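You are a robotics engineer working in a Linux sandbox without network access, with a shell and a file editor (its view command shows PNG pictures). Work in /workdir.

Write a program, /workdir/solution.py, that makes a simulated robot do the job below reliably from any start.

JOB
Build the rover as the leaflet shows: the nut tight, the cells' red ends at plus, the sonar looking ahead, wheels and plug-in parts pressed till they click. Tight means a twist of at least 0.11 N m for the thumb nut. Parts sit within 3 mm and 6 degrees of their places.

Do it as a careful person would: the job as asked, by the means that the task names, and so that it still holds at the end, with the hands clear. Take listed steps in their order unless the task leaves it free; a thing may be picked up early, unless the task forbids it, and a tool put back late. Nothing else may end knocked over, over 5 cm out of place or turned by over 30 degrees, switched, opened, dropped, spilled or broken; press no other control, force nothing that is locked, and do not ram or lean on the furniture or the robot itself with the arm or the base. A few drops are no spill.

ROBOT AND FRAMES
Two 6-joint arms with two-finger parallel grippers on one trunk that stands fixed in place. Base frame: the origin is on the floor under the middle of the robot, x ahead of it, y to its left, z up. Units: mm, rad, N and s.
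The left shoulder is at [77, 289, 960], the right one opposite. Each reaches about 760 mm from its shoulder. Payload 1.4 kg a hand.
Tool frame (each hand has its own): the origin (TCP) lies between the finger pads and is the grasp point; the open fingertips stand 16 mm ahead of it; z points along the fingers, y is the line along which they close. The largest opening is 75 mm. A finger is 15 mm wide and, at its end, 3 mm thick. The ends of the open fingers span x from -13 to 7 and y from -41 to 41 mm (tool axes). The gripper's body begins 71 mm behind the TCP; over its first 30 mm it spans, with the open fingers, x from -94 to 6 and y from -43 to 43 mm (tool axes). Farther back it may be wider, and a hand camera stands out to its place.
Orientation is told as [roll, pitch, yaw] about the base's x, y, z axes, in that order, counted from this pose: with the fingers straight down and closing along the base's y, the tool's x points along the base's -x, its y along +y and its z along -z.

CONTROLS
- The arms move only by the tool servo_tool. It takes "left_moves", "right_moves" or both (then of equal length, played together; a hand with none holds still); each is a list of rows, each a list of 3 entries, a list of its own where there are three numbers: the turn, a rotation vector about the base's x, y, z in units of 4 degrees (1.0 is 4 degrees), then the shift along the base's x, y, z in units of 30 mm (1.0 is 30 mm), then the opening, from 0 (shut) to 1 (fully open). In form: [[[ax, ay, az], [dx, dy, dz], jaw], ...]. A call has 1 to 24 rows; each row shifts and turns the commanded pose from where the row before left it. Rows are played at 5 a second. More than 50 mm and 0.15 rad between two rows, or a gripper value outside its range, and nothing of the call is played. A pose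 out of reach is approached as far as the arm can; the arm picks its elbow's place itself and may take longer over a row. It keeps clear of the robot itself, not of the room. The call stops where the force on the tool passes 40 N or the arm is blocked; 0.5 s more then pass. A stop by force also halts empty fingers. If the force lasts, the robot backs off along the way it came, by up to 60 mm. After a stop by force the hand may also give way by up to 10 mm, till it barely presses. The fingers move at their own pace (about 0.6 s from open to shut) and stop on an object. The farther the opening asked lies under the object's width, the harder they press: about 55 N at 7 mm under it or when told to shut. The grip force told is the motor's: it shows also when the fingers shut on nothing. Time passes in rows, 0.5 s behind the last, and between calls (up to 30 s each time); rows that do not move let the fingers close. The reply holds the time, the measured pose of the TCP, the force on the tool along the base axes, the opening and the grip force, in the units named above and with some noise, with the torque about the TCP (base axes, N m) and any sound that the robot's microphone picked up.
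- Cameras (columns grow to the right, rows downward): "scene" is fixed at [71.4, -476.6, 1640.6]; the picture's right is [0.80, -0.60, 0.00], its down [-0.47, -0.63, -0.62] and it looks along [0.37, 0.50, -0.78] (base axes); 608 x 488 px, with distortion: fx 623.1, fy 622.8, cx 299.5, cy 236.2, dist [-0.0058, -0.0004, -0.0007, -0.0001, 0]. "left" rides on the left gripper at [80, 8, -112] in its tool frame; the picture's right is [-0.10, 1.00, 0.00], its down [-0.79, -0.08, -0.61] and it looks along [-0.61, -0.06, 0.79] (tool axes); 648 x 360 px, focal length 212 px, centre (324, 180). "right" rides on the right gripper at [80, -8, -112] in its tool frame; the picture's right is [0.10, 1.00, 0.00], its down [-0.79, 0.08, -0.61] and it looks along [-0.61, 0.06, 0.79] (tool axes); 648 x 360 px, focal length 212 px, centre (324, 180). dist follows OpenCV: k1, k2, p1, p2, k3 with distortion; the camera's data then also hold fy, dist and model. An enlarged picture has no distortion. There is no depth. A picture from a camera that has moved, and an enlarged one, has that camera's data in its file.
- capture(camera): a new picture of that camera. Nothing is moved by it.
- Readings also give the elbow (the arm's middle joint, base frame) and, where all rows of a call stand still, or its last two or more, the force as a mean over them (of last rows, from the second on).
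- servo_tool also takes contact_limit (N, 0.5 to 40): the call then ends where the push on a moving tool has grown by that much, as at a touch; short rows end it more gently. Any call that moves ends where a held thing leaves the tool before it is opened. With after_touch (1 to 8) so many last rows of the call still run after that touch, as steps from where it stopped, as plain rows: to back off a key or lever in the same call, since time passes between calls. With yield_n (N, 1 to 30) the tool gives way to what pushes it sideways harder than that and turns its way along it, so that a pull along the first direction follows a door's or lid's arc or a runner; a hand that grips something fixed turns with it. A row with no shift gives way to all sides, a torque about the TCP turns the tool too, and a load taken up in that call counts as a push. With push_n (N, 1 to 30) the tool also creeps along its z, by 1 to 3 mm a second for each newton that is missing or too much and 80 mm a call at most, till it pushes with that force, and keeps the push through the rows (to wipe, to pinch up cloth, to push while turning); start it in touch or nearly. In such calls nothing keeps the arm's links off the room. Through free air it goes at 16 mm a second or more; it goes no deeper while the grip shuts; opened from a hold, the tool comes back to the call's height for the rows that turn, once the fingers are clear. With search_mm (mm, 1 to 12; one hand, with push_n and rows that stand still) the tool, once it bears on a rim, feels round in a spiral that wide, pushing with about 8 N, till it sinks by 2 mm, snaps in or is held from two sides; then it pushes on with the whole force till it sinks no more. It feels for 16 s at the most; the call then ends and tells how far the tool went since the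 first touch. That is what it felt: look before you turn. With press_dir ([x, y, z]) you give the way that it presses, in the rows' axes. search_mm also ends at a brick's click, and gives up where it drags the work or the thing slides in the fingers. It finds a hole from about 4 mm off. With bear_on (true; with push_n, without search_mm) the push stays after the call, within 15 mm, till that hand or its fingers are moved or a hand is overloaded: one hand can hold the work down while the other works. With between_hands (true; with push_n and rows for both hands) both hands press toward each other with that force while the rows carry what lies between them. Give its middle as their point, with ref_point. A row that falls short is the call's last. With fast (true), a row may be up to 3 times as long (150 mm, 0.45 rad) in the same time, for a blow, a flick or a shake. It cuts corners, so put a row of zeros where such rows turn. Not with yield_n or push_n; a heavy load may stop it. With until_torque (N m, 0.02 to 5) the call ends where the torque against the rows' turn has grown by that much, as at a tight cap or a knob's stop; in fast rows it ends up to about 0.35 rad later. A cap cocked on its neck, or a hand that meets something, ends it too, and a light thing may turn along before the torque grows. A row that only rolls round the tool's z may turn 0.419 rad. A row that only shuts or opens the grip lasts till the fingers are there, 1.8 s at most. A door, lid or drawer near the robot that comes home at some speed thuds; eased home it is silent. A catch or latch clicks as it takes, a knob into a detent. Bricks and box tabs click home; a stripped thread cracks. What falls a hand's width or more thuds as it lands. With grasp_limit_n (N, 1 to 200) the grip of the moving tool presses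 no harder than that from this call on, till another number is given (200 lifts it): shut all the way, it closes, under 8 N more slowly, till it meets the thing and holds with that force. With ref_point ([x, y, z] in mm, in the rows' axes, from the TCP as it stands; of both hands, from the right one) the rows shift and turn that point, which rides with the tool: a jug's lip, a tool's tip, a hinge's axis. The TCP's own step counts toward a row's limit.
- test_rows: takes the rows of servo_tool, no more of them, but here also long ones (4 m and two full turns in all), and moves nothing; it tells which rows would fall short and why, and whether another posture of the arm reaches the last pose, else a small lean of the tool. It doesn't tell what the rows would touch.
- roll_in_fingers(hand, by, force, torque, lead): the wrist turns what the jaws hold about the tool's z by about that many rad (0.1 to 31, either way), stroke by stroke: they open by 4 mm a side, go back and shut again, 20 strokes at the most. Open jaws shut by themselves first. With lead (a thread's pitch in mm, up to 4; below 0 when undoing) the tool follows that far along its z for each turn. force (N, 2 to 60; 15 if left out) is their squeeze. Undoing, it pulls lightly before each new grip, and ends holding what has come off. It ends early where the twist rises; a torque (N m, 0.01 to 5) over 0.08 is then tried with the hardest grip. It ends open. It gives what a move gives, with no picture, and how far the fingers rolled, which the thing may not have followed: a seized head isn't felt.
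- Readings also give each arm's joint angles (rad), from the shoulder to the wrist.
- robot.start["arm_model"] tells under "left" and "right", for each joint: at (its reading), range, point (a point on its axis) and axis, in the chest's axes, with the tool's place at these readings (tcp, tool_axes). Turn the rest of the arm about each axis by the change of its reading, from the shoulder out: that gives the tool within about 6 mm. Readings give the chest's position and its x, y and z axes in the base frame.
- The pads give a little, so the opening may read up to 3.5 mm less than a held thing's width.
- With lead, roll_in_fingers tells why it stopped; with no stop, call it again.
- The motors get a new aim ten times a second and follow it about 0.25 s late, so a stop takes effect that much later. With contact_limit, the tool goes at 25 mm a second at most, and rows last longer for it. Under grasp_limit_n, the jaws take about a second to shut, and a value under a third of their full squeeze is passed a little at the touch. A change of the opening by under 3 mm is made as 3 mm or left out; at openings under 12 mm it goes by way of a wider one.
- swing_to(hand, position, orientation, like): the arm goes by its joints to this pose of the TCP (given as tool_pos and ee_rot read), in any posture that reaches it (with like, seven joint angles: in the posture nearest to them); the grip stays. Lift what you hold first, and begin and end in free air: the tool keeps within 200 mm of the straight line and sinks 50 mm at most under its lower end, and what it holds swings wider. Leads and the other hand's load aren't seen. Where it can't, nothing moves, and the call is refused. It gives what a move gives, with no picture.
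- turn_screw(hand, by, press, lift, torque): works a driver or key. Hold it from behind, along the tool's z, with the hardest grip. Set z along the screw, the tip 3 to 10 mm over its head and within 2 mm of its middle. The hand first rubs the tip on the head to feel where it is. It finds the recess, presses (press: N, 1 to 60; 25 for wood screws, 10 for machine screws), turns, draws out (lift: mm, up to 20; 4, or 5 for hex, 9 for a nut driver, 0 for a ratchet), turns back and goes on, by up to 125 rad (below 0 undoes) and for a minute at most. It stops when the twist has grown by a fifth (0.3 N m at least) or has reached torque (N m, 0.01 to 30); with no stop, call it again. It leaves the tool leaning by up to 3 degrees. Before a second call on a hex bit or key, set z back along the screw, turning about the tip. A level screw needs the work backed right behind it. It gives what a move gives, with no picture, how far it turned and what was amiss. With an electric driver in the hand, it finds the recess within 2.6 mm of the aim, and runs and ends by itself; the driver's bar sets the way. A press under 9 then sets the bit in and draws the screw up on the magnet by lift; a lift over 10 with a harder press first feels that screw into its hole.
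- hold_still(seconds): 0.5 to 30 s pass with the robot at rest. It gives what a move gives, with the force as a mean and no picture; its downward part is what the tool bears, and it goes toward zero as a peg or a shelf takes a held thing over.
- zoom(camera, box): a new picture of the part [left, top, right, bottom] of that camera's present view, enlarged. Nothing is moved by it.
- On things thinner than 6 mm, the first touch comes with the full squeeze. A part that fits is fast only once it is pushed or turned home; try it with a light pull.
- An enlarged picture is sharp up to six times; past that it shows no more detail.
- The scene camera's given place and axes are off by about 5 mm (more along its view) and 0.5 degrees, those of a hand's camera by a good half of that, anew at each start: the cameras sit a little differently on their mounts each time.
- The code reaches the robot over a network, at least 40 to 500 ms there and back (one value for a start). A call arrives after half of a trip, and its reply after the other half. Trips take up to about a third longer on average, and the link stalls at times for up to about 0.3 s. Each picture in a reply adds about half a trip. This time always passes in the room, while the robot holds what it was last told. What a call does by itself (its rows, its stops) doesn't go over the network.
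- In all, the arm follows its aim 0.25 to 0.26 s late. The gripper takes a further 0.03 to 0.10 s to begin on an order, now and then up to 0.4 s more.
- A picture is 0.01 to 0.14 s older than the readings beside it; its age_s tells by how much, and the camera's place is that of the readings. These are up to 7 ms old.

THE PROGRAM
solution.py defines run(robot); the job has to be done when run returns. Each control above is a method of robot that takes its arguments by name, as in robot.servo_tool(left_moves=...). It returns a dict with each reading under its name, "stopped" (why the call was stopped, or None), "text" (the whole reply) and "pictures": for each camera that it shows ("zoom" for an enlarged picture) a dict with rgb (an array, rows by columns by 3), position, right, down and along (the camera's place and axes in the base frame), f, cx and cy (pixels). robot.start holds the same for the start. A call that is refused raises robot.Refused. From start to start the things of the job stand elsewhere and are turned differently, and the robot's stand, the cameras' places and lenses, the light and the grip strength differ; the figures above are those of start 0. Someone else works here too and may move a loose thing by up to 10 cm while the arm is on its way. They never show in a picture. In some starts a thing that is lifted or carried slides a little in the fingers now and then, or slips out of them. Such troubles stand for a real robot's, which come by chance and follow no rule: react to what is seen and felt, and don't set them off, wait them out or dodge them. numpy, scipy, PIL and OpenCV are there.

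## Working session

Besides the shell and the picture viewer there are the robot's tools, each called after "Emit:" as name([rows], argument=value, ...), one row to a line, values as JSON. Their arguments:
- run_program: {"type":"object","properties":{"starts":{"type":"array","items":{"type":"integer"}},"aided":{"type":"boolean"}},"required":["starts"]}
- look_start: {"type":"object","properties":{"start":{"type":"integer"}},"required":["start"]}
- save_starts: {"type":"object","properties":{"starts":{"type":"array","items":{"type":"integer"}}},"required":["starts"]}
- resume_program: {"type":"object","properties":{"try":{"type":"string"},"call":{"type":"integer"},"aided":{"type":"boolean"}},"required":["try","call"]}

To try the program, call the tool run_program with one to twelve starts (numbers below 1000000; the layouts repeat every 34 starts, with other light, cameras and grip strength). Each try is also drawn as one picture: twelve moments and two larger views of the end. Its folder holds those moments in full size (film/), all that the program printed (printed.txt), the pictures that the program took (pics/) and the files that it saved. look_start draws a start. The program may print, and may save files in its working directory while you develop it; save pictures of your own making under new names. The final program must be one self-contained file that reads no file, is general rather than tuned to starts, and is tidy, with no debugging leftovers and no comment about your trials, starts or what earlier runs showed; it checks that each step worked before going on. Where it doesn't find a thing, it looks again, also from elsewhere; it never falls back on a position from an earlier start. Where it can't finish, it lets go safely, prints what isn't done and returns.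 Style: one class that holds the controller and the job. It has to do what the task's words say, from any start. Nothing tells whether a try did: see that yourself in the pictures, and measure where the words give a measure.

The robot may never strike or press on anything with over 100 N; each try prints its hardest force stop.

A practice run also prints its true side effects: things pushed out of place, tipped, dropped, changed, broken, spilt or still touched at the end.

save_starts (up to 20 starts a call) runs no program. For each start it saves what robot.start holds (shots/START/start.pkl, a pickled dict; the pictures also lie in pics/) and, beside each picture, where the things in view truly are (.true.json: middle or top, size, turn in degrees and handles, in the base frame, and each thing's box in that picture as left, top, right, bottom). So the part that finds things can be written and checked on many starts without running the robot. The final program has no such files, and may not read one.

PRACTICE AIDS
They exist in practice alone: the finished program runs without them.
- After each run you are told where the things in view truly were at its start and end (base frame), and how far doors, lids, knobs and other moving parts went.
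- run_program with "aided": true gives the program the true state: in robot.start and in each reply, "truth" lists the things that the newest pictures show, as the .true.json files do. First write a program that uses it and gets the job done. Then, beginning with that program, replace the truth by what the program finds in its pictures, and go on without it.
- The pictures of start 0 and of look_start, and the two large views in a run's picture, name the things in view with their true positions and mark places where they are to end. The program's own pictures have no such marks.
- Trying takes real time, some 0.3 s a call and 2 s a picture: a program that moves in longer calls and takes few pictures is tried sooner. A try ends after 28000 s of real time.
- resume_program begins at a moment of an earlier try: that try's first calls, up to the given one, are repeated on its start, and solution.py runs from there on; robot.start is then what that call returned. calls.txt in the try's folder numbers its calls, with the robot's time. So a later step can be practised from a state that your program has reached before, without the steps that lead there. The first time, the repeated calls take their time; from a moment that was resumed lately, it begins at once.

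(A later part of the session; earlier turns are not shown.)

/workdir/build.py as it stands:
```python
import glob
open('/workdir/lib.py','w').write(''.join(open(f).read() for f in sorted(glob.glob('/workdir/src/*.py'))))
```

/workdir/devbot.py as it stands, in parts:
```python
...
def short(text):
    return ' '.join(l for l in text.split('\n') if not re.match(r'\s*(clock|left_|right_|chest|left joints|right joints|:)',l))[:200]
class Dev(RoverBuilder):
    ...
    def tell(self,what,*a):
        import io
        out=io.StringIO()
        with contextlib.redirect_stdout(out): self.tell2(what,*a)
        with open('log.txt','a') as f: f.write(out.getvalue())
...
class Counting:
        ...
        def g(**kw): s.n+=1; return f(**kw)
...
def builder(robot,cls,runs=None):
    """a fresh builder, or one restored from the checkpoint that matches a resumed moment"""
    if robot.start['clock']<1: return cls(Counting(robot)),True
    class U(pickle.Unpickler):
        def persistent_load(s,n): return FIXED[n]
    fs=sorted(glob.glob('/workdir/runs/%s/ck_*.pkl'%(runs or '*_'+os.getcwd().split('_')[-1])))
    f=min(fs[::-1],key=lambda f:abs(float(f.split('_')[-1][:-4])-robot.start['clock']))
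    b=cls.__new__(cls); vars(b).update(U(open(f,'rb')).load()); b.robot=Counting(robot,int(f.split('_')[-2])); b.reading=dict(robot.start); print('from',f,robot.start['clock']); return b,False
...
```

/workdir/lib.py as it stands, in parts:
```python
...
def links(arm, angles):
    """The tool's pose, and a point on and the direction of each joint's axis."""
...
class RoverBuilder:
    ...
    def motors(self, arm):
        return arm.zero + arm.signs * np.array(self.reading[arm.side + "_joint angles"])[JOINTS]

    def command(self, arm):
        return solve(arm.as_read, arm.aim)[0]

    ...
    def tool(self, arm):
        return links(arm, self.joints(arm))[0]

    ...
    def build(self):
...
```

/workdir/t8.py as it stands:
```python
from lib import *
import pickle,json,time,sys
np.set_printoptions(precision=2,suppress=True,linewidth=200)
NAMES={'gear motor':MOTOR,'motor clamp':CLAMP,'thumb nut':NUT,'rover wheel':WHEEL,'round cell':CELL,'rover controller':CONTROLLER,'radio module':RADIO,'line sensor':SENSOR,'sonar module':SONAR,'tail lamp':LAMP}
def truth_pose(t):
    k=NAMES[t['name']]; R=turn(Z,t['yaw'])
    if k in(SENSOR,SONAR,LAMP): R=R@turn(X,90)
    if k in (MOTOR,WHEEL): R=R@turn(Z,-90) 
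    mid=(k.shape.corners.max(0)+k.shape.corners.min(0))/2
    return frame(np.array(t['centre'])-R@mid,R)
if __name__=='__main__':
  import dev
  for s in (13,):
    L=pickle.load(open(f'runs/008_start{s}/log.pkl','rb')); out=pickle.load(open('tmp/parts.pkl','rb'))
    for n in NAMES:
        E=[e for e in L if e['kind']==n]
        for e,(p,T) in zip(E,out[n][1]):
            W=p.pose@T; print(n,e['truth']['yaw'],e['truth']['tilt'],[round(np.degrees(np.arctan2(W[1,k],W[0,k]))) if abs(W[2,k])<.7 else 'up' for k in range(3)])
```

```bash
cd /workdir; cat src/j_steps.py src/k_job.py src/h_station.py
```

```text
    # ------------------------------------------------------------ work for two hands

    def bracing(self, arm, points, way, obstacles):
        """Tool poses for shut fingers to push a way at one of the points, with their costs."""
        turns = np.array(list(itertools.product(range(0, 360, 20), (0, 15, 30, 45, 55, 65), range(0, 360, 30))))
        axes = Rotation.from_euler("ZYZ", turns, degrees=True).as_matrix() @ DOWN
        tools = np.array([frame(point, a) for point in points for a in axes]) @ frame(-TIP)
        backed = tools.copy()
        backed[:, :3, 3] -= 12 * way
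        costs = self.costs(arm, backed, 0, obstacles) + 3 * (1 - tools[:, :3, 2] @ way)
        best = np.argsort(costs)[:min(400, np.isfinite(costs).sum())]
        return tools[best], costs[best]

    def plan_strokes(self, nut):
        """The arm that turns the nut, its poses on the chassis through a stroke, and the other arm's pose."""
        obstacles, best = self.obstacles(nut), (np.inf, None)
        ring = np.array([nut.seat @ frame((0, 0, -2), turn(Z, -a) @ DOWN) @ frame(-TIP) for a in range(0, 720, 10)])
        for arm in self.arms:
            other, costs = self.partner(arm), self.costs(arm, self.chassis @ ring, 36, obstacles)
            braces, brace_costs = self.bracing(other, carry(self.chassis, [(-20, MIDDLE, DECK), (0, FRONT, DECK + 6)]), -Z, obstacles)
            angles = solve(arm, self.chassis @ ring)[0]
            rooms = np.array([clearance(other, solve(other, braces)[0], arm, at[None]) for at in angles[:36]] * 2)
            for first, count in itertools.product(range(36), (7, 10, 13, 16)):
                stroke = np.s_[first:first + count]
                room = rooms[stroke].min(axis=0)
                total = costs[stroke].max() + brace_costs + np.where(room > 25, np.maximum(0, 70 - room) / 15, np.inf) + 24 / count
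                if len(total) and total.min() < best[0]:
                    best = total.min(), (arm, ring[stroke], braces[total.argmin()])
                    self.facts = arm.side, count, round(total.min(), 1), round(room[total.argmin()])
        if best[1] is None:
            raise Setback("there is no room to turn the nut")
        return best[1]

    def hold_down(self, arm, goal):
        """Press the chassis on the table with shut fingers."""
        arm.opening, point = 0.0, carry(goal, TIP)
        self.travel(arm, solve(arm, shifted(goal, 35 * Z))[0], 2)
        self.settle(arm, shifted(goal, 10 * Z), 3, 5)
        self.glide(arm, shifted(goal, -8 * Z), 4, 1)
        self.push(arm, point, -Z, np.linspace(0, min(15, self.strength(arm, self.joints(arm), point, -Z, 75)), 7))

    def twist(self, arm):
        """The torque with which a hand turns clockwise, the friction of its wrist included."""
        return self.reading[arm.side + "_moment"][2]

    def see_nut(self, arm, nut):
        """How far the nut stands above its seat."""
        self.inspect(self.sight_chassis(arm, self.pose_of(nut)[:3, 3], 5, 2, 110), nut)
        return nut.proud

    def stroke(self, arm, poses, firm):
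        """Take the nut at the first of the poses and turn it through the others; gives the highest twist.

        A light grip slips before the thread can come to harm. A firm one goes in small steps, and ends once the nut is tight.
        """
        if np.greater(apart(self.tool(arm), self.chassis @ poses[0]), (9, 15)).any():
            self.lift(arm, 25)
            self.route(arm, solve(arm, shifted(self.chassis @ poses[0], 25 * Z))[0], 2)
        self.settle(arm, self.chassis @ poses[0], 1.5, 1.5)
        self.grip(arm, 0, grasp_limit_n=200 if firm else 10)
        shift = gap(self.chassis @ poses[0], self.tool(arm))[:3] * (1, 1, 0) - 2 * Z
        path, twist = solve(arm, np.array([shifted(self.chassis @ pose, shift) for pose in poses]))[0], 0
        for done in range(1, len(path)) if firm else [len(path) - 1]:
            self.follow(arm, path[done if firm else 1:done + 1], 1)
            twist = max(twist, self.twist(arm))
            if twist > TIGHT:
                break
        self.tell("twist", firm, done, round(twist, 2), self.width(arm), self.heard)
        self.grip(arm, 38)
        self.swing(arm, self.motors(arm))
        self.follow(arm, solve(arm, np.array([shifted(self.chassis @ pose, 2 * Z) for pose in poses[:done][::-1]]))[0], 2)
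        return twist

    def tighten(self, nut):
        """Run the nut down and tighten it with one hand, while the other keeps the chassis from turning along."""
        arm, poses, brace = self.plan_strokes(nut)
        other, twist, stiff = self.partner(arm), 0, 0
        self.hold_down(other, brace)
        arm.opening = 38.0
        self.route(arm, solve(arm, shifted(self.chassis @ poses[0], 25 * Z))[0], 2)
        for _ in range(360 // len(poses)):
            height = self.see_nut(arm, nut)
            self.tell("height", round(height, 1), self.chassis[:2, 3])
            twist = self.stroke(arm, poses, height < 0.3 or twist > 0.1)
            stiff += twist > 0.17 and height < 1
            if stiff > 2 or (stiff and twist > TIGHT):
                nut.fast = self.see_nut(arm, nut) < 1
                break
        self.lift(arm, 45)
        self.relax(other)
        self.lift(other, 45)
        if not nut.fast:
            raise Setback("the nut is not tight")

    def together(self, paths):
        """Follow a path of true joint angles with each arm at the same time."""
        commands = [np.array(self.commands(arm, path)) for arm, path in zip(self.arms, paths)]
        rows = np.arange(max(map(len, commands)))
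        self.send([(arm, angles[np.minimum(rows, len(angles) - 1)]) for arm, angles in zip(self.arms, commands)], 2)

    def plan_squeeze(self, wheels):
        """For each arm, the wheel on its side and the tool's pose in that wheel's frame from which it pushes hardest."""
        obstacles, grips = self.obstacles(*wheels), []
        poses = np.array([frame(-5 * lean[:, 2], lean @ turn(Y, tilt) @ turn(Z, spin) @ DOWN) @ frame(-TIP)
                          for lean in (turn(X, a) for a in range(-30, 31, 10)) for tilt in range(30, 60, 5) for spin in (0, 180)])
        for arm, wheel in zip(self.arms, sorted(wheels, key=lambda wheel: -self.pose_of(wheel)[1, 3])):
            pose = self.pose_of(wheel) @ frame(wheel.proud * X)
            costs = np.maximum(*(self.costs(arm, pose @ frame(mm * X) @ poses, 54, obstacles) for mm in (0, 22)))
            if np.isinf(costs.min()):
                raise Setback("there is no room to press the wheels")
            costs -= [self.strength(arm, angles, pose[:3, 3], pose[:3, 0]) / 4 for angles in solve(arm, pose @ poses)[0]]
            grips.append((arm, wheel, poses[costs.argmin()]))
        return grips

    def see_wheels(self, wheels):
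        self.loosen_chassis(3, 2)
        arm = self.look_from(carry(self.chassis, (0, AXLE, 22)), 200, 420, lambda ways: ways[:, 2] - np.abs(ways @ self.chassis[:3, 0]))
        for wheel in wheels:
            self.inspect(self.sight_chassis(arm, self.pose_of(wheel)[:3, 3], 5, 2), wheel)

    def squeeze_wheels(self, wheels):
        """Take a wheel in each hand and press both home at once, each hand holding against the other."""
        self.see_wheels(wheels)
        grips = self.plan_squeeze(wheels)

        def beside(wheel, hold, mm, up=0):
            return shifted(self.pose_of(wheel) @ frame((wheel.proud + mm) * X) @ hold, up * Z)

        for arm, wheel, hold in grips:
            arm.opening = 58.0
            self.route(arm, solve(arm, beside(wheel, hold, 26, 40))[0], 3)
            self.settle(arm, beside(wheel, hold, 22), 2, 2)
            self.see_chassis(self.photo(arm, self.pose_of(wheel)[:3, 3], 170), 4, 1)
            self.glide(arm, beside(wheel, hold, 0, 1), 5)
            self.settle(arm, beside(wheel, hold, 0), 1.5, 2)
        for arm in self.arms:
            arm.opening = 0.0
        self.send([(arm, []) for arm in self.arms], 6, grasp_limit_n=200)
        self.tell("gripped", [self.width(arm) for arm in self.arms])
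        force = 0
        if all(abs(self.width(arm) - 42) < 2.5 for arm in self.arms):
            pushes = [self.loaded(arm, self.pose_of(wheel)[:3, 3], -self.pose_of(wheel)[:3, 0]) for arm, wheel, _ in grips]
            force = self.bear_till_snap(pushes, 10)
            if force:
                self.bear(pushes, force, force + 4)
            self.relax(*self.arms)
        for arm in self.arms:
            arm.opening = 58.0
        self.send([(arm, []) for arm in self.arms], 4)
        self.together([self.straight(arm, shifted(self.tool(arm), 25 * self.pose_of(wheel)[:3, 0] + 10 * Z), 6) for arm, wheel, _ in grips])
        for arm in self.arms:
            self.lift(arm, 50)
        self.see_wheels(wheels)
        for wheel in wheels:
            wheel.fast = wheel.proud < (1.0 if force else 0.5)
        if not all(wheel.fast for wheel in wheels):
            raise Setback("a wheel is not pressed home")

    def press_home(self, part):
        """Press a part that stands proud of its seat with the fingertips."""
        top = self.pose_of(part)[:3, 3] + part.kind.size[2] / 2 * Z
        options = [(arm, *self.bracing(arm, [top], -Z, self.obstacles())) for arm in self.arms]
        options = [(costs[0] + np.linalg.norm(top - arm.root) / 100, arm, tools[0]) for arm, tools, costs in options if len(tools)]
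        if not options:
            raise Setback(f"there is no room to press the {part.kind.name}")
        _, arm, tool = min(options, key=lambda option: option[0])
        tool, arm.opening = inverse(self.chassis) @ tool, 5.0
        self.travel(arm, solve(arm, shifted(self.chassis @ tool, 30 * Z))[0], 3)
        self.inspect(self.sight_chassis(arm, top), part)
        self.settle(arm, shifted(self.chassis @ tool, (4 + max(0, part.proud)) * Z), 1, 2)
        self.sweep(arm, SHOULDER, 9, -Z)
        snapped = self.press(arm, top, part.kind.push or 6)
        self.lift(arm, 45)
        self.inspect(self.sight_chassis(arm, top), part)
        part.fast = snapped or part.proud < 0.6
        if not part.fast:
            raise Setback(f"the {part.kind.name} does not click")

    # ------------------------------------------------------------ the job

    def tell_ends(self, part):
        """Find the top of a line sensor by its label, and that of the sonar by how high its eyes sit."""
        axes, twin = part.pose[:3, :3], frame(axes=turn(Y, 180))
        arm = self.look_from(part.pose[:3, 3], 140, 400, lambda ways: np.minimum(np.abs(ways @ axes[:, 2]), 0.8)
                             - (part.kind is SONAR) * 0.6 * ways @ axes[:, 1])
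        pic = self.photo(arm, part.pose[:3, 3], 70)
        if not self.see_part(pic, part, 4, 8):
            self.lose(part, "is not where it was")
        local = inverse(pic.pose) @ part.pose
        if part.kind is SENSOR:
            end, steps = np.sign(inverse(local)[2, 3]), np.linspace(-4, 4, 9)
            face = carry(local, [[(x, y, 13 * end) for x in steps] for y in steps])
            dark, bright = np.percentile(colours_at(pic.rgb, pixels(pic, face)).mean(axis=-1), (15, 90))
            marks, part.ends_told = (end * (bright - 1.5 * dark - 10), 0), True
        else:
            marks = [fit(pic, SONAR.shape, pose, self.scenery(pic, part), None, spread(0.5, 1), (1.0, 0.7)).metal
                     for pose in (local, local @ twin)]
            part.ends_told = abs(axes[2, 2]) > 0.7
        self.tell("ends", part, pic, marks)
        if marks[1] > marks[0]:
            part.pose = part.pose @ twin

    def mount_part(self, part):
        """Bring a part to a free seat of its kind, by way of as many new grips as it needs."""
        taken = [other.seat[:3, 3] for other in self.parts if other.seat is not None]
        seats = [seat for seat in part.kind.seats if not any(np.allclose(seat[:3, 3], place, atol=1) for place in taken)]
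        for _ in range(7):
            if part.kind in (SENSOR, SONAR) and not part.ends_told:
                self.tell_ends(part)
            move = self.plan(part, seats)
            self.tell("plan", part, move)
            self.take(part, move)
            if move.seating:
                return self.seat(part, move)
            self.put_down(part, move)
        raise Setback(f"the {part.kind.name} cannot be brought to its seat")

    def search(self):
        """Look for the missing parts from many places, beginning where the last one was lost."""
        middle = self.chassis[:3, 3]
        near = middle if self.lost_at is None else np.r_[self.lost_at[:2], self.table()]
        places = [np.array([x, y, self.table()]) for x in (340, 480, 620) for y in range(-450, 451, 180)]
        for place in [near, middle] * 2 + sorted(places, key=lambda place: np.linalg.norm(place - near)):
            slant = Z + 0.5 * unit(self.random.normal(size=3))
            arm = self.look_from(place, 240, 520, lambda ways: ways @ slant)
            self.scan(arm, self.lost_at is not None)
            if self.missing() and self.lost_at is not None and np.linalg.norm(place - middle) < 130:
                self.gather_strays(arm)
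            if not self.missing():
                break
        self.chart()
        if self.missing():
            self.lost_at = near
            raise Setback(f"a {self.missing()[0].name} is nowhere to be seen")

    def recover(self):
        """After a setback: get the hands free and clear, and see where the chassis is."""
        self.relax(*self.arms)
        for arm in self.arms:
            if arm.load and (arm.load.seat is not None or self.width(arm) < arm.load.width - 4):
                if arm.load.seat is None:
                    self.check_load(arm)
                self.let_go(arm, arm.load.width + 8)
            elif self.tool(arm)[2, 3] < self.table() + 70:
                if not arm.load and self.width(arm) > arm.opening + 5:
                    self.grip(arm, self.width(arm) + 9)
                self.lift(arm, 45)
        for arm in self.arms:
            if arm.load:
                self.set_aside(arm)
        try:
            self.sight_chassis(self.look_down(self.chassis[:3, 3]), self.chassis[:3, 3], 8, 3, 220)
        except Setback:
            self.find_chassis()
            self.stationed = False

    def get_ready(self):
        """Find the chassis, learn how each arm errs, and survey the table."""
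        for arm in self.arms:
            self.swing(arm, self.motors(arm))
        self.find_chassis()
        for arm in self.arms:
            self.overlook(arm, 420, self.chassis[1, 3] + np.sign(arm.root[1]) * 200)
            if not (self.learn_mount(arm) and self.calibrate(arm)):
                raise Setback(f"the {arm.side} camera does not show the chassis well")
        self.survey()
        self.ready = True

    def next_step(self):
        """What is to be done next in the leaflet's order, as words and a call; None once the rover is built."""
        if not self.ready:
            return "find the parts", self.get_ready
        if self.missing():
            return f"find the {self.missing()[0].name}", self.search
        if not self.stationed:
            return "bring the chassis within reach", self.station
        for kind in LEAFLET_ORDER:
            parts = [part for part in self.parts if part.kind is kind]
            proud = [part for part in parts if part.seat is not None and not part.fast]
            loose = [part for part in parts if part.seat is None]
            if proud and kind not in (NUT, WHEEL):
                return f"press the {kind.name} home", functools.partial(self.press_home, proud[0])
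            if loose:
                return f"mount the {kind.name}", functools.partial(self.mount_part, min(loose, key=lambda part: part.pose[0, 3]))
            if proud and kind is NUT:
                return "tighten the thumb nut", functools.partial(self.tighten, proud[0])
            if proud:
                return "press the wheels home", functools.partial(self.squeeze_wheels, parts)
        return None

    def build(self):
        setbacks, shaken = collections.Counter(), False
        while step := self.next_step():
            words, call = step
            if setbacks[words] > 5 or setbacks.total() > 30:
                break
            try:
                if shaken:
                    shaken = False
                    if self.ready:
                        self.recover()
                    continue
                self.tell("step", words)
                call()
            except Setback as setback:
                print(f"Setback ({words}): {setback}.")
                setbacks[words], shaken = setbacks[words] + 1, True
        self.retire()
        print(f"Not done: {step[0]}, and what follows that in the leaflet." if step else "The rover is built.")

    def retire(self):
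        """Let go of what is held, and draw both arms back."""
        for arm in self.arms:
            for action in (self.set_aside,) * bool(arm.load) + (lambda arm: self.route(arm, arm.home, 2),):
                with contextlib.suppress(Setback):
                    action(arm)

    # ------------------------------------------------------------ the chassis's place

    def awkwardness(self, poses):
        """How ill each pose of the chassis suits the work: both arms have to reach the wheels, and one all the rest."""
        roots = np.array([arm.root[:2] for arm in self.arms])
        marks = np.einsum("nij,pj->npi", poses[:, :2], [(0, PEG, 0, 1), (0, FRONT, 0, 1), (0, AXLE, 0, 1)])
        levers = np.linalg.norm(marks[:, :, None] - roots, axis=-1)
        return (np.maximum(0, levers.min(axis=2).max(axis=1) - 470) / 12 + np.maximum(0, levers[:, 2].max(axis=1) - 560) / 15
                + np.maximum(0, 75 - np.abs(marks[:, 2, 1])) / 15 + (poses[:, 0, 0] / 0.3) ** 2)

    def plan_station(self):
        """The poses through which the chassis is slid to a good place, and the loose parts that are in its way."""
        loose = [part for part in self.parts if part.seat is None]
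        outlines = np.array([carry(part.pose, block(part.kind.size)) for part in loose]).reshape(-1, 8, 3)
        late = np.array([part.kind not in (MOTOR, CLAMP, NUT) for part in loose], bool)
        goals = np.array([self.chassis] + [
            frame((x, y, self.chassis[2, 3]), turn(Z, heading + off)) for x in range(350, 460, 10)
            for y in range(-200, 201, 10) for heading in (-90, 90) for off in range(-20, 21, 10)])
        deck, hubs = (np.array(list(itertools.product(np.linspace(-x, x, 13), np.linspace(*y, 25), [0])))
                      for x, y in ((58, (-130, 130)), (92, (AXLE - 30, AXLE + 30))))
        costs, best = self.awkwardness(goals) + (np.arange(len(goals)) > 0), (np.inf, [self.chassis], [])
        for k in np.argsort(costs):
            if costs[k] > best[0]:
                break
            way = gap(self.chassis, goals[k])
            if not self.bare[cells_of(carry(goals[k], np.vstack([deck, hubs])))].all() or abs(way[5]) > 2:
                continue
            count = int(np.linalg.norm(way[:3]) / 8 + abs(way[5]) * 14) + 1
            path = [nudged(self.chassis, way * share) for share in np.linspace(0, 1, count + 1)[1:]]
            local = np.array([carry(inverse(pose), outlines)[..., :2] for pose in path])
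            in_way = overlap(local, (60, 132)).any(axis=0) | overlap(local[-1], (66, 136))
            in_way = in_way * (k > 0) | overlap(local[-1] - (0, AXLE), (125, 36)) & late | overlap(local[-1] - (0, AXLE), (75, 14))
            cost = costs[k] + 0.7 * in_way.sum() + count / 25
            if cost < best[0] and all(self.bare[cells_of(carry(pose, 0.9 * deck))].all() for pose in path):
                best = cost, path, list(itertools.compress(loose, in_way))
        return best[1:]

    def keep_clear(self, path):
        """Reserve the table that the chassis sweeps, and that which the hands need beside the wheels."""
        zone = np.zeros(MAP_SHAPE, np.float32)
        for pose in path:
            stamp(zone, SimpleNamespace(bodies=[block((112, 256, 2))]), pose)
        stamp(zone, SimpleNamespace(bodies=[block((330, 70, 2), (0, AXLE, 0))]), path[-1])
        self.kept_clear = zone > 0

    def plan_drag(self, path):
        """The arm, and its tool's pose on the chassis, that holds a pair of cell clips through most of the poses."""
        obstacles, options = self.obstacles(), []
        for arm, x, y, tilt, spin in itertools.product(self.arms, (-24, 24), CELL_ROWS, range(-20, 21, 10), (0, 180)):
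            hold = frame((x, y, DECK + 3), turn(Y, tilt) @ turn(Z, spin) @ DOWN) @ frame(-TIP)
            rooms = np.minimum.accumulate(self.feasible(arm, np.array(path) @ hold)[1])
            cost = self.costs(arm, shifted(self.chassis @ hold, 10 * Z)[None], 33, obstacles)[0] + (tilt / 20) ** 2
            options.append((cost + 20 * np.mean(rooms < 0.1) + 4 * np.mean(np.maximum(0, 0.4 - rooms)), arm, hold, rooms))
        cost, arm, hold, rooms = min(options, key=lambda option: option[0])
        if not cost < 20:
            raise Setback("the chassis is out of reach")
        return arm, hold, np.array(path)[rooms >= 0.1]

    def drag(self, path):
        arm, hold, path = self.plan_drag(path)
        arm.opening = 35.0
        self.travel(arm, solve(arm, shifted(self.chassis @ hold, 45 * Z))[0], 3)
        for height in (20, 0):
            self.sight_chassis(arm, carry(self.chassis, hold[:3, 3]), 5, 2)
            self.settle(arm, shifted(self.chassis @ hold, height * Z))
        self.grip(arm, 0)
        if abs(self.width(arm) - 23.5) > 3:
            self.let_go(arm, 35)
            raise Setback("the fingers missed the chassis")
        hold = inverse(self.chassis) @ self.tool(arm)
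        self.follow(arm, solve(arm, path @ hold)[0], 3)
        self.relax(arm)
        moved = self.tool(arm) @ inverse(hold)
        self.expect_chassis(moved[:2, 3], np.degrees(np.arctan2(moved[1, 0], moved[0, 0])))
        self.let_go(arm, 35)
        self.sight_chassis(arm, self.chassis[:3, 3], 8, 4)

    def station(self):
        """Slide the chassis to where the arms work well on it, first putting aside the parts that are in the way."""
        path, in_way = self.plan_station()
        self.keep_clear(path)
        self.tell("station", path[-1][:2, 3], np.degrees(np.arctan2(path[-1][1, 0], path[-1][0, 0])), [part.kind.name for part in in_way])
        for part in in_way:
            move = self.plan(part, [])
            self.take(part, move)
            self.put_down(part, move)
        if np.greater(apart(self.chassis, path[-1]), 1).any():
            self.drag(path)
            if np.greater(apart(self.chassis, path[-1]), (12, 6)).any():
                raise Setback("the chassis is not yet in its place")
        self.keep_clear([self.chassis])
        self.stationed = True
```

```bash
cd /workdir; cat lg.sh; cat runs/048_start0/log.txt | tail -30; tail -20 runs/048_start0/calls.txt | cut -c1-260; cat runs/048_start0/printed.txt | tail; ls runs/048_start0 | head -40
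```

```text
#!/bin/bash
# lg.sh RUN from to : condensed log
awk -v a=${2:-0} -v b=${3:-99999} '($1=="CK" && $3>=a && $3<=b) || ($1!="CK" && $1>=a && $1<=b)' /workdir/runs/$1*/log.txt | grep -v " load \| trim \| floor " | awk '/ miss /{m=$0;n++;next} {if(m!=""){print m" (x"n")";m="";n=0} print}' | sed 's/  */ /g; s/\[ /[/g' | cut -c1-130
CK 675 1285 mount the wheel
1284.8 plan wheel left SEAT [6. 6.] 43.0
1301.1 part wheel 0.72 501 [ 0.7 -5.6  1.3  0.2 -0.1 -1.2] sw 0.23
1303.8 trim 1 [  0 -18   0   8 -18  22] [  2 -31  14   9 -17  16]
1308.1 trim 1 [ 0  8  0 -6  0  0] [ 0 14  0 -9  3  0]
1310.3 trim 1 [  0  -5   0   0  -2 -10] [  0  -1 -22  14   0  -8]
1312.3 trim 1 [ 0  7  0  0 -2 -5] [ -2  22  22 -14  -1   0]
1314.6 trim 0 [  0 -26   0   0   4  -6] [  0 -19 -22  18   5  -6]
1314.6 part wheel 0.74 509 [ 0.2 -0.5  1.5  0.4 -0.1 -0.2] sw 0.15
1317.5 grip 43.0 41.8 [-0.3  0.   1.7  0.  -0.   0. ]
1319.8 load wheel 0.90 482 [ 0.3 -0.3  0.3  0.1  0.1  0.5] sw 0.04
677 1291.5 s servo_tool
678 1292.6 s servo_tool
679 1293.7 s swing_to
680 1299.4 s servo_tool
681 1301.1 s servo_tool
682 1301.4 s zoom
683 1303.8 s servo_tool
684 1306.0 s servo_tool
685 1308.1 s servo_tool
686 1310.3 s servo_tool
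687 1312.3 s servo_tool
688 1314.6 s servo_tool
689 1315.0 s zoom
690 1317.5 s servo_tool
691 1319.8 s servo_tool
692 1320.1 s zoom
693 1321.4 s swing_to
694 1323.9 s servo_tool
695 1324.2 s zoom
696 1324.8 s zoom
Setback (mount the wheel): the chassis is not where it was.
 "solution.py", line 12, in run
    b.build()
    ~~~~~~~^^ "/workdir/lib.py", line 2116, in build
    self.recover()
    ~~~~~~~~~~~~^^ "solution.py", line 8, in recover
    def recover(self): raise KeyError
                       ^^^^^^^^^^^^^^
KeyError

calls.txt
ck_675_1284.8.pkl
film
film.png
log.txt
pics
printed.txt
solution.py
v1301_part.jpg
v1314_part.jpg
```

```bash
cd /workdir; cat src/g_survey.py src/d_vision.py
```

```text
    # ------------------------------------------------------------ finding things

    def overlook(self, arm, ahead, aside):
        """Go to a high pose from which the table is seen round a place."""
        side = np.sign(arm.root[1])
        tilt = np.clip((ahead - 360) / 6, 5, 35)
        place = (270 + 2 * tilt, side * np.clip(side * aside, 20, 460), self.table() + 335)
        self.travel(arm, solve(arm, frame(place, turn(Y, -tilt) @ DOWN))[0], 3)

    def spot_chassis(self, arm):
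        """Look for the yellow deck in all that a hand's camera sees."""
        pic = self.snap(arm, np.r_[0, 0, arm.lens.size])
        red, yellow, _ = np.moveaxis(tints(pic), -1, 0)
        for points, area in blobs(pic, (yellow > 0.85) & (red > 0.05) & (red < 0.5), self.table() + DECK, 16)[:3]:
            if area < 2500 or not 200 < np.median(points[:, 0]) < 800:
                continue
            middle, (first, second), degrees = cv2.minAreaRect(points[:, :2].astype(np.float32))
            close = self.photo(arm, np.r_[middle, self.table()], 300)
            for heading in degrees + 90 * (first > second) + np.array([0, 180]):
                self.expect_chassis(middle, heading)
                if self.see_chassis(close, 25, 9):
                    return True
        return False

    def find_chassis(self):
        for ahead, aside in ((480, 100), (480, -100), (400, 250), (400, -250), (560, 200), (560, -200)):
            arm = self.arms[aside < 0]
            self.overlook(arm, ahead, aside)
            if self.spot_chassis(arm):
                return
        raise Setback("the chassis is nowhere to be seen")

    def learn_tint(self, pic):
        """The table's colour in this camera, from beside the chassis."""
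        uv = self.random.uniform(0, 1, (20000, 2)) * pic.size
        beyond = (np.abs(carry(inverse(self.chassis), on_plane(pic, uv, self.table()))[:, :2]) - (50, 122)).max(axis=1)
        u, v = uv[(beyond > 10) & (beyond < 70)].astype(int).T
        samples = tints(pic)[v, u]
        pic.arm.table_tint = commonest_tint(samples, np.median(samples, axis=0))

    def size_up(self, pic, kind, place, ups, leaning=False):
        """The best fit of a kind of part that rests near a place with one of the axes up."""
        others, tries = self.scenery(pic), []
        leans = [np.zeros(3), X, Y, -X, -Y][:5 if leaning else 1]
        for up, lean in itertools.product(ups, leans):
            ways = len(variants(kind, lying(kind, up, place, 0)))
            for heading in np.arange(0, 360 / ways, 15):
                pose = nudged(lying(kind, up, place, heading), np.r_[4 * Z * lean.any(), 0.35 * lean])
                tries.append((*slide(pic, kind.shape, inverse(pic.pose) @ pose, others, 0.4 * kind.size.max() + 6, 1.0), pose))
        fits = []
        for local, _, pose in sorted(tries, key=lambda tried: -tried[1])[:10 if leaning else 4]:
            pose[:3, 3] = on_plane(pic, pixels(pic, local[:3, 3]), pose[2, 3])
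            fits.append(self.match(pic, kind.shape, pose, others, *((5, 12) if leaning else ((10, 10, 2.5), (0.7, 0.7, 12)))))
        return max(fits, key=lambda seen: seen.score)

    def clues(self, pic, kind):
        """Places on the table, not taken by known things, that show about as much of a kind's colour as it has."""
        places, table, wood = [], painted(pic, "table"), painted(pic, "wood")
        areas = np.prod(kind.size) / kind.size
        ring = np.array([turn(Z, a)[0] for a in range(0, 360, 15)]) * (0.6 * kind.size.max() + 8)
        for points, area in blobs(pic, painted(pic, kind.paint), self.table() + np.median(kind.size) / 2, 3):
            place = points.mean(axis=0)
            local = carry(inverse(pic.pose), np.vstack([place, place + ring]))
            uv = pixels(pic, local[1:])
            u, v = uv[within(pic, uv, 0)].astype(int).T
            if (0.15 * areas.min() < area < 1.3 * np.linalg.norm(areas) and 200 < place[0] < 800
                    and np.linalg.norm(local[0]) < 650 and (table | wood)[v, u].sum() > 5
                    and np.isinf(cast(self.scenery(pic), np.zeros(3), unit(local[:1]))[0][0])):
                places.append(np.r_[place[:2], self.table() + BOARD * (wood[v, u].sum() > table[v, u].sum())])
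        return places

    def missing(self):
        return [kind for kind in SEARCH_ORDER if sum(part.kind is kind for part in self.parts) < len(kind.seats)]

    def gather(self, pic, any_way):
        """Take a closer look at whatever in a picture could be a missing part."""
        for kind in self.missing():
            for place in self.clues(pic, kind):
                if kind not in self.missing() or any(np.linalg.norm(self.pose_of(part)[:2, 3] - place[:2]) < 12 for part in self.parts):
                    continue
                close = self.photo(pic.arm, place + 8 * Z, 70 + kind.size.max())
                for ups in (kind.rests[:1], kind.rests[1:])[:1 + any_way]:
                    seen = self.size_up(close, kind, place, ups)
                    self.tell("clue", kind, close, seen)
                    if seen.score > kind.likeness + 0.08:
                        self.parts.append(Part(kind, tidied(kind, seen.pose), place[2] - self.table()))
                        break

    def oddities(self, pic, kind):
        """The pixels of the chassis that show no deck where it should be bare, or a kind's colour where nothing has it."""
        uv = 3 * np.indices(pic.size // 3).T + 1.5
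        paints = cast(self.scenery(pic), np.zeros(3), rays_at(pic, uv).reshape(-1, 3))[1].reshape(uv.shape[:2])
        unlike = np.abs(PALETTE - PALETTE[PAINT[kind.paint]]).max(axis=1) > 50
        unlike[[PAINT["table"], PAINT["finger"], PAINT["unsure"]]] = False
        deck, other = (cv2.resize(cv2.erode(mask.astype(np.uint8), np.ones((3, 3))), pic.size, interpolation=cv2.INTER_NEAREST) > 0
                       for mask in (paints == PAINT["deck"], unlike[paints]))
        return (deck & ~painted(pic, "gold")) | (other & painted(pic, kind.paint))

    def gather_strays(self, arm):
        """Find the missing parts that have come to lie on the chassis."""
        pic = self.sight_chassis(arm, self.chassis[:3, 3], 4, 2, 220)
        for kind in self.missing():
            height = self.table() + DECK + 3
            for points, area in blobs(pic, self.oddities(pic, kind), height + np.median(kind.size) / 2, 4)[:2]:
                if kind in self.missing() and area > 0.2 * np.prod(kind.size) / kind.size.max():
                    place = np.r_[points.mean(axis=0)[:2], height]
                    close = self.sight_chassis(arm, place, span=80 + kind.size.max())
                    seen = self.size_up(close, kind, place, kind.rests, leaning=True)
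                    self.tell("clue", kind, close, seen)
                    if seen.score > kind.likeness + 0.08:
                        self.parts.append(Part(kind, tidied(kind, seen.pose)))

    def scan(self, arm, any_way=False):
        """Note the bare table and the wheel rest, and find missing parts, in what a camera sees beyond its fingers."""
        (width, height), places = arm.lens.size, MAP_PLACES + self.table() * Z
        for left in (0, 0.45 * width):
            pic = self.snap(arm, (left, 0, left + 0.55 * width, 0.55 * height))
            local = carry(inverse(pic.pose), places)
            uv = pixels(pic, local)
            shown = within(pic, uv, 1) & (local[..., 2] > 50) & (np.linalg.norm(local, axis=-1) < 800)
            on_deck = carry(inverse(self.chassis), on_plane(pic, uv[shown], self.table() + DECK / 2))
            shown[shown] = (np.abs(on_deck[:, :2]) > (62, 135)).any(axis=1)
            u, v = uv[shown].astype(int).T
            for paint, known in (("table", self.bare), ("wood", self.wood)):
                known[shown] |= cv2.morphologyEx(painted(pic, paint).astype(np.uint8), cv2.MORPH_OPEN, np.ones((5, 5)))[v, u] > 0
            self.gather(pic, any_way)

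    def chart(self):
        """Guess how high all else stands: the wider a patch that is not seen to be flat, the higher."""
        known = np.zeros(MAP_SHAPE, np.float32)
        for body, pose in [(CHASSIS, self.chassis)] + [(part.kind.shape, self.pose_of(part)) for part in self.parts]:
            stamp(known, body, pose)
        self.bare = joined(self.bare | (grown(known, 16) > 0), [self.chassis[:3, 3]])
        board = cv2.morphologyEx(self.wood.astype(np.uint8), cv2.MORPH_OPEN, np.ones((4, 4)))
        board = cv2.morphologyEx(board, cv2.MORPH_CLOSE, np.ones((25, 25))) > 0
        self.board |= joined(board, [part.pose[:3, 3] for part in self.parts if part.floor == BOARD and part.seat is None])
        behind = np.maximum.accumulate(self.bare, axis=0) | (MAP_PLACES[..., 0] > 500)
        width = cv2.distanceTransform((behind & ~self.bare & ~(self.board & self.wood)).astype(np.uint8), cv2.DIST_L2, 3) * CELL_MM
        cone = np.minimum(3.5 * np.maximum(width - 3, 0), np.where(MAP_PLACES[..., 0] > 480, 300, 100))
        self.ground = np.maximum(cone, BOARD * self.board).astype(np.float32)
        self.bare &= ~self.board

    def survey(self):
        ahead, aside = self.chassis[:2, 3]
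        for arm in self.arms[::-1]:
            for farther, wider in ((60, 90), (-70, 270)):
                self.overlook(arm, ahead + farther, aside + wider * np.sign(arm.root[1]))
                self.scan(arm)
        self.chart()

# ---------------------------------------------------------------- pictures


def picture(data):
    axes = square(np.array([data["right"], data["down"], data["along"]]).T)
    return SimpleNamespace(rgb=data["rgb"].astype(np.float32), f=data["f"], middle=np.array([data["cx"], data["cy"]]),
                           size=np.array(data["rgb"].shape[1::-1]), pose=frame(data["position"], axes))


def pixels(pic, points):
    """Where points, given in the camera's axes, lie in the picture."""
    return pic.middle + pic.f * points[..., :2] / np.maximum(points[..., 2:], 1.0)


def rays_at(pic, uv):
    flat = (np.asarray(uv, float) - pic.middle) / pic.f
    return unit(np.concatenate([flat, np.ones_like(flat[..., :1])], axis=-1))


def colours_at(image, uv):
    at = (uv - 0.5).astype(np.float32)
    return cv2.remap(image, at[..., 0], at[..., 1], cv2.INTER_LINEAR, borderMode=cv2.BORDER_REPLICATE)


def within(pic, uv, margin):
    return np.all((uv > margin) & (uv < pic.size - margin), axis=-1)


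def edges_seen(pic, body, pose, others=(), most=700):
    """Points on the edges that the camera sees, with the paints on both sides. Poses are in the camera's axes."""
    points = carry(pose, body.points)
    rays = unit(points)
    left, right = body.left @ pose[:3, :3].T, body.right @ pose[:3, :3].T
    facing = np.c_[np.sum(left * rays, axis=1), np.sum(right * rays, axis=1)] < 0
    crease = facing.all(axis=1) & (np.sum(left * right, axis=1) < 0.85)
    keep = np.flatnonzero(((facing[:, 0] != facing[:, 1]) | crease) & (points[:, 2] > 20)
                          & within(pic, pixels(pic, points), 4))
    keep = keep[np.linspace(0, len(keep) - 1, min(len(keep), 3 * most)).astype(int)]
    points, rays, tangents = points[keep], rays[keep], body.tangents[keep] @ pose[:3, :3].T
    across = unit(np.cross(tangents, rays))
    across *= np.sign(np.sum(across * (left + right)[keep], axis=1))[:, None]
    distance = np.linalg.norm(points, axis=1)
    aside = across * np.maximum(0.3, 1.2 * distance / pic.f)[:, None]
    depth, paint = cast([(body, pose), *others], np.zeros(3),
                        unit(np.vstack([points + 0.02 * across, points - aside, points + aside])))
    depth, (_, inner, outer) = depth.reshape(3, -1), paint.reshape(3, -1)
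    crease = crease[keep]
    good = (depth[0] > distance - 0.5) & (inner == body.paint[keep]) & (depth[1] > distance - 3)
    good &= (inner != PAINT["unsure"]) & (outer != PAINT["unsure"]) & (depth[2] > distance - 3)
    plain = np.abs(PALETTE[inner] - PALETTE[outer]).max(axis=1) < 30
    good &= ~plain | (inner == PAINT["steel"]) | (crease & (inner != PAINT["rim"]))
    good = np.flatnonzero(good)
    good = good[np.linspace(0, len(good) - 1, min(len(good), most)).astype(int)]
    uv = pixels(pic, points[good])
    along = unit(pixels(pic, points[good] + 0.1 * tangents[good]) - uv)
    normals = along[:, ::-1] * (1, -1)
    normals *= np.sign(np.sum(normals * (pixels(pic, points[good] + 0.1 * across[good]) - uv), axis=1))[:, None]
    metal = (inner == PAINT["steel"]) | (inner == PAINT["gold"])
    loose = plain | (inner == PAINT["steel"]) | (outer == PAINT["steel"])
    return SimpleNamespace(points=body.points[keep][good], normals=normals, inner=inner[good], outer=outer[good],
                           loose=loose[good], crease=(crease & plain & ~metal)[good], index=keep[good])


TONES = np.array([[0.25, 0.25, 0.25], [1.0, -1.0, 0.0], [0.45, 0.45, -0.9]])


def edge_strengths(pic, edges, uv, reach):
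    """How much the picture, at whole pixel steps across each edge, changes as that edge's paints would have it."""
    steps = np.arange(-reach - 3, reach + 4)
    along = edges.normals[:, ::-1] * (1, -1)
    line = uv[:, None] + steps[None, :, None] * edges.normals[:, None]
    profile = sum(colours_at(pic.rgb, line + k * along[:, None]) for k in (-2, -1, 0, 1, 2)) / 5
    rise = (profile[:, 4:] + profile[:, 3:-1] - profile[:, 1:-3] - profile[:, :-4]) / 2
    level = (profile[:, 4:] + profile[:, :-4]).mean(axis=2) / 2 + 25
    change = rise @ TONES.T
    wanted = unit((PALETTE[edges.outer] - PALETTE[edges.inner]) @ TONES.T)
    size = np.linalg.norm(change, axis=2)
    agree = np.einsum("ijk,ik->ij", change, wanted)
    raw = np.where(edges.loose[:, None], size, np.maximum(agree, 0) ** 2 / (size + 1e-6))
    return raw, raw / level


def edge_offsets(pic, edges, uv, reach):
    """How many pixels outward each edge is found, and how sure that is."""
    raw, strength = edge_strengths(pic, edges, uv, reach)
    steps = np.arange(-reach, reach + 1)
    peak = (raw[:, 1:-1] >= raw[:, :-2]) & (raw[:, 1:-1] > raw[:, 2:])
    sure = 1 - np.exp(-(strength[:, 1:-1] / 0.15) ** 2)
    merit = peak * np.sqrt(strength[:, 1:-1]) * sure * np.exp(-0.7 * (steps / reach) ** 2)
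    best, rows = merit.argmax(axis=1), np.arange(len(uv))
    before, top, after = (raw[rows, best + k] for k in range(3))
    fine = np.clip(0.5 * (after - before) / (2 * top - before - after + 1e-6), -0.5, 0.5)
    return steps[best] + fine, (peak * sure)[rows, best]


def slopes(pic, edges, pose):
    """Pixels that each edge moves outward for each component of a nudge of the pose."""
    points = carry(pose, edges.points)
    pull = np.c_[edges.normals, -np.sum(edges.normals * points[:, :2], axis=1) / points[:, 2]] * pic.f / points[:, 2:]
    return np.c_[pull, np.cross(points - pose[:3, 3], pull)]


def spread(mm, degrees, axes=np.eye(3)):
    """The weight of a guess that is good to so many mm along, and degrees about, the given axes."""
    both = np.kron(np.eye(2), axes)
    return both @ np.diag(np.r_[np.broadcast_to(mm, 3), np.radians(np.broadcast_to(degrees, 3))] ** -2.0) @ both.T


def fit(pic, body, pose, others=(), guess=None, weight=spread(20, 10), reaches=(3, 2, 1.2, 0.7, 0.5, 0.4)):
    """Lay a shape's edges on those of the picture, seeking them within the reaches (mm) in turn.

    The outline may show a little swollen or shrunk, so a small thing's size tells little of how far away it is.
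    """
    guess, prior = pose if guess is None else guess, block_diag(weight, 0.15 ** -2)
    result = SimpleNamespace(pose=pose, score=0.0, count=0, weight=weight, metal=0.0, swell=0.0)
    for reach_mm in reaches:
        edges = edges_seen(pic, body, pose, others)
        if len(edges.points) < 12:
            return result
        scale = pic.f / np.median(carry(pose, edges.points)[:, 2])
        reach, outline = max(2, round(reach_mm * scale)), ~edges.crease
        uv = pixels(pic, carry(pose, edges.points))
        offsets, sure = edge_offsets(pic, edges, uv, reach)
        sure = sure * np.where(outline, 1, 0.4 * (reach_mm < 1))
        rows, step, back = np.c_[slopes(pic, edges, pose), scale * outline], np.zeros(7), np.r_[gap(pose, guess), 0]
        for width in (reach, reach / 2, reach / 3, max(0.6, reach / 5)):
            weights = sure / (1 + ((offsets - rows @ step) / width) ** 2) ** 2
            trust = min(1, 60 / len(rows)) / max(0.5, reach / 5) ** 2
            normal = trust * (rows.T * weights) @ rows
            step = np.linalg.solve(normal + prior, trust * rows.T @ (weights * offsets) + prior @ back)
        pose = nudged(pose, step[:6])
    matched = sure * np.exp(-0.5 * ((offsets - rows @ step) / max(1.0, 0.2 * scale)) ** 2)
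    weight = normal[:6, :6] - np.outer(normal[6, :6], normal[6, :6]) / (normal + prior)[6, 6]
    return SimpleNamespace(pose=pose, score=matched[outline].sum() / (outline.sum() + 5), count=len(rows), weight=weight,
                           metal=np.sum((matched - 0.4)[edges.inner == PAINT["steel"]]), swell=step[6])


def slide(pic, body, pose, others=(), reach_mm=15, blur_mm=0.7):
    """Shift a shape across the line of sight to where its outline meets the most edges; gives the pose and a mark."""
    edges = edges_seen(pic, body, pose, others, most=160)
    use = ~edges.crease
    if use.sum() < 10:
        return pose, 0.0
    points = carry(pose, edges.points[use])
    scale = pic.f / np.median(points[:, 2])
    shrink = max(1, round(blur_mm * scale))
    cache = pic.__dict__.setdefault("slopes", {})
    if shrink not in cache:
        small = cv2.GaussianBlur(pic.rgb, (0, 0), 0.8 * shrink)[shrink // 2::shrink, shrink // 2::shrink]
        level = small.mean(axis=2, keepdims=True) + 25
        cache[shrink] = [cv2.Sobel(small, -1, *way) / 4 @ TONES.T.astype(np.float32) / level for way in ((1, 0), (0, 1))]
    by_x, by_y = cache[shrink]
    n = max(1, round(reach_mm * scale / shrink))
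    by_x, by_y = (np.pad(g, ((n, n + 1), (n, n + 1), (0, 0))) for g in (by_x, by_y))
    wanted = unit((PALETTE[edges.outer] - PALETTE[edges.inner]) @ TONES.T).astype(np.float32)
    total = np.zeros((2 * n + 1, 2 * n + 1), np.float32)
    cells = (pixels(pic, points) / shrink).astype(int)
    for (u, v), (nx, ny), tone, loose in zip(cells, edges.normals[use], wanted[use], edges.loose[use]):
        window = np.s_[v:v + 2 * n + 1, u:u + 2 * n + 1]
        change = float(nx) * by_x[window] + float(ny) * by_y[window]
        size = np.sqrt(np.einsum("ijk,ijk->ij", change, change))
        value = 0.7 * size if loose else np.maximum(change @ tone, 0) ** 2 / (size + 1e-6)
        total += value / (value + 0.15)
    v, u = np.unravel_index(total.argmax(), total.shape)
    middle = points.mean(axis=0)
    ray = rays_at(pic, pixels(pic, middle) + (np.array([u, v]) - n) * shrink)
    swing = Rotation.from_rotvec(np.cross(unit(middle), ray)).as_matrix()
    return frame(axes=swing) @ pose, total.max() / (len(cells) + 5)
```

```bash
cd /workdir; cat > solution.py <<'EOF'
import sys; sys.path.insert(0,'/workdir')
from devbot import *
class D(Dev):
    def next_step(self):
        s=super().next_step()
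        if 'cell' in s[0]: self.tell('step',s[0]); return None
        return s
    def recover(self): raise KeyError
    def send(self,commands,still=0,**o):
        super().send(commands,still,**o)
        for a,_ in commands:
            self.tell('sent',a.side,(1e3*(self.command(a)-self.motors(a))).round(),self.motors(a).round(2),self.tool(a)[:3,3].round(),short(self.reading['text']))
    def swing(self,a,m):
        super().swing(a,m); self.tell('swung',a.side,(1e3*(self.command(a)-self.motors(a))).round(),self.motors(a).round(2),short(self.reading['text']))
    def route(self,a,g,s):
        self.tell('route',a.side,g.round(2),links(a,g)[0][:3,3].round()); super().route(a,g,s)
@guarded
def run(robot):
    b,fresh=builder(robot,D,'046*'); b.heard=''
    b.build()
EOF
python3 build.py
```

```text
(no output)
```

Emit:
resume_program(try="046_start0", call=675)

```text
start 0: the program ran to its end; ended at 1342 s after 30 calls; force stops 0; side effects: liner wheel right is still touched; liner wheel right does not stay where it was left; picture: runs/049_start0/film.png
truly, at the start (base frame, mm): rover chassis middle [507.0, 52.0, 766.0], turned -86.0 degrees; gear motor middle [324.0, 139.0, 750.0], turned -94.0 degrees; gear motor middle [442.0, -109.0, 750.0], turned -83.0 degrees; motor clamp middle [496.0, 405.0, 746.0], turned 164.0 degrees; rover wheel middle [604.0, 314.0, 768.0], turned 172.0 degrees; round cell middle [556.0, 280.0, 755.0], turned -98.0 degrees; line sensor middle [515.0, -271.0, 747.0], turned 39.0 degrees; rover wheel middle [592.0, 235.0, 768.0], turned 172.0 degrees; round cell middle [517.0, 286.0, 755.0], turned -98.0 degrees; line sensor middle [657.0, -219.0, 747.0], turned -36.0 degrees; thumb nut middle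 [552.0, 157.0, 747.0], turned 19.0 degrees; rover controller middle [457.0, -218.0, 748.0], turned -76.0 degrees; radio module middle [442.0, -38.0, 748.0], turned 40.0 degrees; sonar module middle [510.0, -75.0, 750.0], turned 175.0 degrees; tail lamp middle [593.0, -98.0, 748.0], turned -86.0 degrees; wheel rest middle [563.0, 279.0, 747.0], turned -98.0 degrees
truly, at the end (base frame, mm): rover chassis middle [432.0, 102.0, 776.0], turned -90.0 degrees; gear motor middle [501.0, 134.0, 760.0], turned 90.0 degrees; gear motor middle [501.0, 67.0, 785.0], turned -90.0 degrees; motor clamp middle [501.0, 106.0, 784.0], turned 91.0 degrees; round cell middle [555.0, 283.0, 755.0], turned -101.0 degrees; line sensor middle [515.0, -271.0, 747.0], turned 39.0 degrees; rover wheel middle [511.0, 164.0, 773.0], turned -173.0 degrees; round cell middle [516.0, 287.0, 755.0], turned -99.0 degrees; line sensor middle [657.0, -219.0, 747.0], turned -36.0 degrees; thumb nut middle [501.0, 110.0, 797.0], turned 167.0 degrees; rover controller middle [457.0, -218.0, 748.0], turned -76.0 degrees; radio module middle [360.0, -76.0, 748.0], turned 30.0 degrees; sonar module middle [510.0, -75.0, 750.0], turned 175.0 degrees; tail lamp middle [593.0, -98.0, 748.0], turned -86.0 degrees; wheel rest middle [562.0, 280.0, 747.0], turned -99.0 degrees; leaflet middle [750.0, 40.0, 873.0], turned -90.0 degrees
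from /workdir/runs/046_start0/ck_675_1284.8.pkl 1284.8
Setback (mount the wheel): the chassis is not where it was.
 "solution.py", line 20, in run
    b.build()
    ~~~~~~~^^ "/workdir/lib.py", line 2116, in build
    self.recover()
    ~~~~~~~~~~~~^^ "solution.py", line 8, in recover
    def recover(self): raise KeyError
                       ^^^^^^^^^^^^^^
KeyError
```

```bash
cd /workdir; cat runs/049_start0/log.txt | cut -c1-200
```

```text
CK 675 1285 mount the wheel
1284.8 plan wheel left SEAT [6. 6.] 43.0
1284.8 route right [-0.75 -0.1   1.75  1.25  0.    0.  ] [ 249. -478.  964.]
1285.9 swung right [ -1. -27. -11.   5.  11.  -9.] [ 1.06  0.54  1.71  0.33 -0.04 -1.01] 
1292.5 sent right [  2. -16.   2.  18.  10.  10.] [-0.75 -0.12  1.74  1.25 -0.01  0.01] [ 248. -480.  965.] 
1292.5 route left [-0.17  1.27  0.29  1.6  -0.11  1.55] [595. 239. 804.]
1293.6 swung left [  3. -22. -16.   9.   9.  10.] [-0.37  0.85  0.9   1.33  0.02 -1.69] 
1301.0 sent left [  9.  14.   9.  -8. -13.  12.] [-0.18  1.26  0.26  1.55 -0.08  1.55] [594. 237. 806.] 
1301.0 part wheel 0.72 497 [ 6.3 -6.7  0.9  0.2 -0.  -1.7] sw 0.19
1303.7 sent left [  6. -29.   5. -12. -15.  16.] [-0.17  1.25  0.26  1.54 -0.1   1.57] [599. 235. 810.] 
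1303.7 trim 0 [  0 -12   0 -16 -17  29] [  2  -7   0 -12 -12  21]
1305.8 sent left [  -6.   58. -105.   49.   13.    6.] [-0.18  1.32  0.27  1.5  -0.08  1.57] [596. 234. 778.] 
1307.9 sent left [ -6.  -9. -17.  16.   9.   4.] [-0.18  1.29  0.28  1.48 -0.09  1.57] [603. 232. 786.] 
1307.9 trim 1 [  0  -5   0 -19  -3   0] [  0 -21  10 -27  -2   2]
1310.0 sent left [ -4.   2.  15. -10.   9.   3.] [-0.19  1.33  0.26  1.49 -0.09  1.57] [600. 232. 777.] 
1310.0 trim 1 [ 0 12  0  0  0 -5] [ -2  29 -22  16   0   0]
1312.0 sent left [ -4. -14.  28. -15.  11.   3.] [-0.19  1.3   0.23  1.5  -0.08  1.57] [606. 231. 792.] 
1312.0 trim 1 [ 0 -7  0  0  4  0] [  0 -18 -23   9   2   0]
1314.0 sent left [-2. 20. 31. -2.  8.  3.] [-0.19  1.33  0.21  1.5  -0.08  1.57] [609. 230. 788.] 
1314.0 trim 1 [ 0 23  0  5  2  0] [ -2  22 -26  -2   5   0]
1316.1 sent left [ -2.  14. -35.  34.   9.   9.] [-0.19  1.35  0.25  1.49 -0.08  1.56] [599. 233. 768.] 
1316.1 trim 1 [ 0 13  0 22  3 -5] [  0  19  40 -15   2 -11]
1316.1 part wheel 0.67 510 [-5.2  1.5  2.6  0.5 -0.1 -1.1] sw 0.13
1318.8 sent left [  4.  -3. -14.  -3.   7.  13.] [-0.18  1.25  0.36  1.46 -0.07  1.58] [595. 235. 790.] 
1320.9 sent left [  4.  34. -34.  17.   8.  10.] [-0.18  1.25  0.39  1.44 -0.07  1.58] [594. 235. 783.] 
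1320.9 trim 1 [  0  15   0 -13  -4   5] [  0   0  27 -22  -2   3]
1323.0 sent left [  4.   4. -33.  23.   5.   5.] [-0.18  1.26  0.41  1.43 -0.07  1.59] [590. 236. 772.] 
1323.0 trim 1 [ 0  0  0 -9 -2  0] [  0   8  26 -16   0   5]
1325.0 sent left [  4. -37.  -3.  -3.   6.   5.] [-0.18  1.25  0.41  1.44 -0.08  1.59] [588. 235. 777.] 
1325.0 trim 1 [  0 -20   0 -11  -2   0] [ 0 -8 -4 16 -3  0]
1327.2 sent left [  4. -12. -33.  17.   6.   5.] [-0.18  1.22  0.44  1.4  -0.08  1.59] [595. 234. 781.] 
1327.2 trim 1 [  0 -10   0 -24   0   0] [  0 -23  30 -44   0   0]
1329.5 sent left [  2. -11. -28.  13.   6.   5.] [-0.18  1.22  0.43  1.4  -0.08  1.59] [595. 235. 783.] 
1329.5 grip 43.0 42.5 [ 0.   0.  -1.   0.   0.1 -0. ]
1332.0 sent left [  4.  32. -37.  25.   6.   8.] [-0.18  1.21  0.31  1.54 -0.08  1.59] [595. 235. 822.] 
1332.0 load wheel 0.90 483 [ 0.6 -0.3  1.  -0.   0.3 -0.3] sw 0.02
1332.0 route left [-0.36  0.88  1.11  1.13 -0.11  1.21] [502. 166. 788.]
1333.8 swung left [  4.  29. -22.  15.   6.   8.] [-0.18  1.21  0.3   1.55 -0.08  1.59] 
1336.3 sent left [  6. -27.  15.  -8. -10.  -9.] [-0.38  0.87  1.1   1.07 -0.09  1.22] [502. 161. 788.] 
1336.3 load wheel 0.88 472 [-0.2 -0.1  0.3 -0.   0.2 -0.1] sw 0.00
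1336.3 miss [ 6.3  9.8 21.2  1.8 -0.4 -0.9]
1339.7 sent left [ 5. 36. 22. 25. -1.  6.] [-0.35  0.87  1.11  1.02 -0.1   1.22] [510. 164. 785.] 
```

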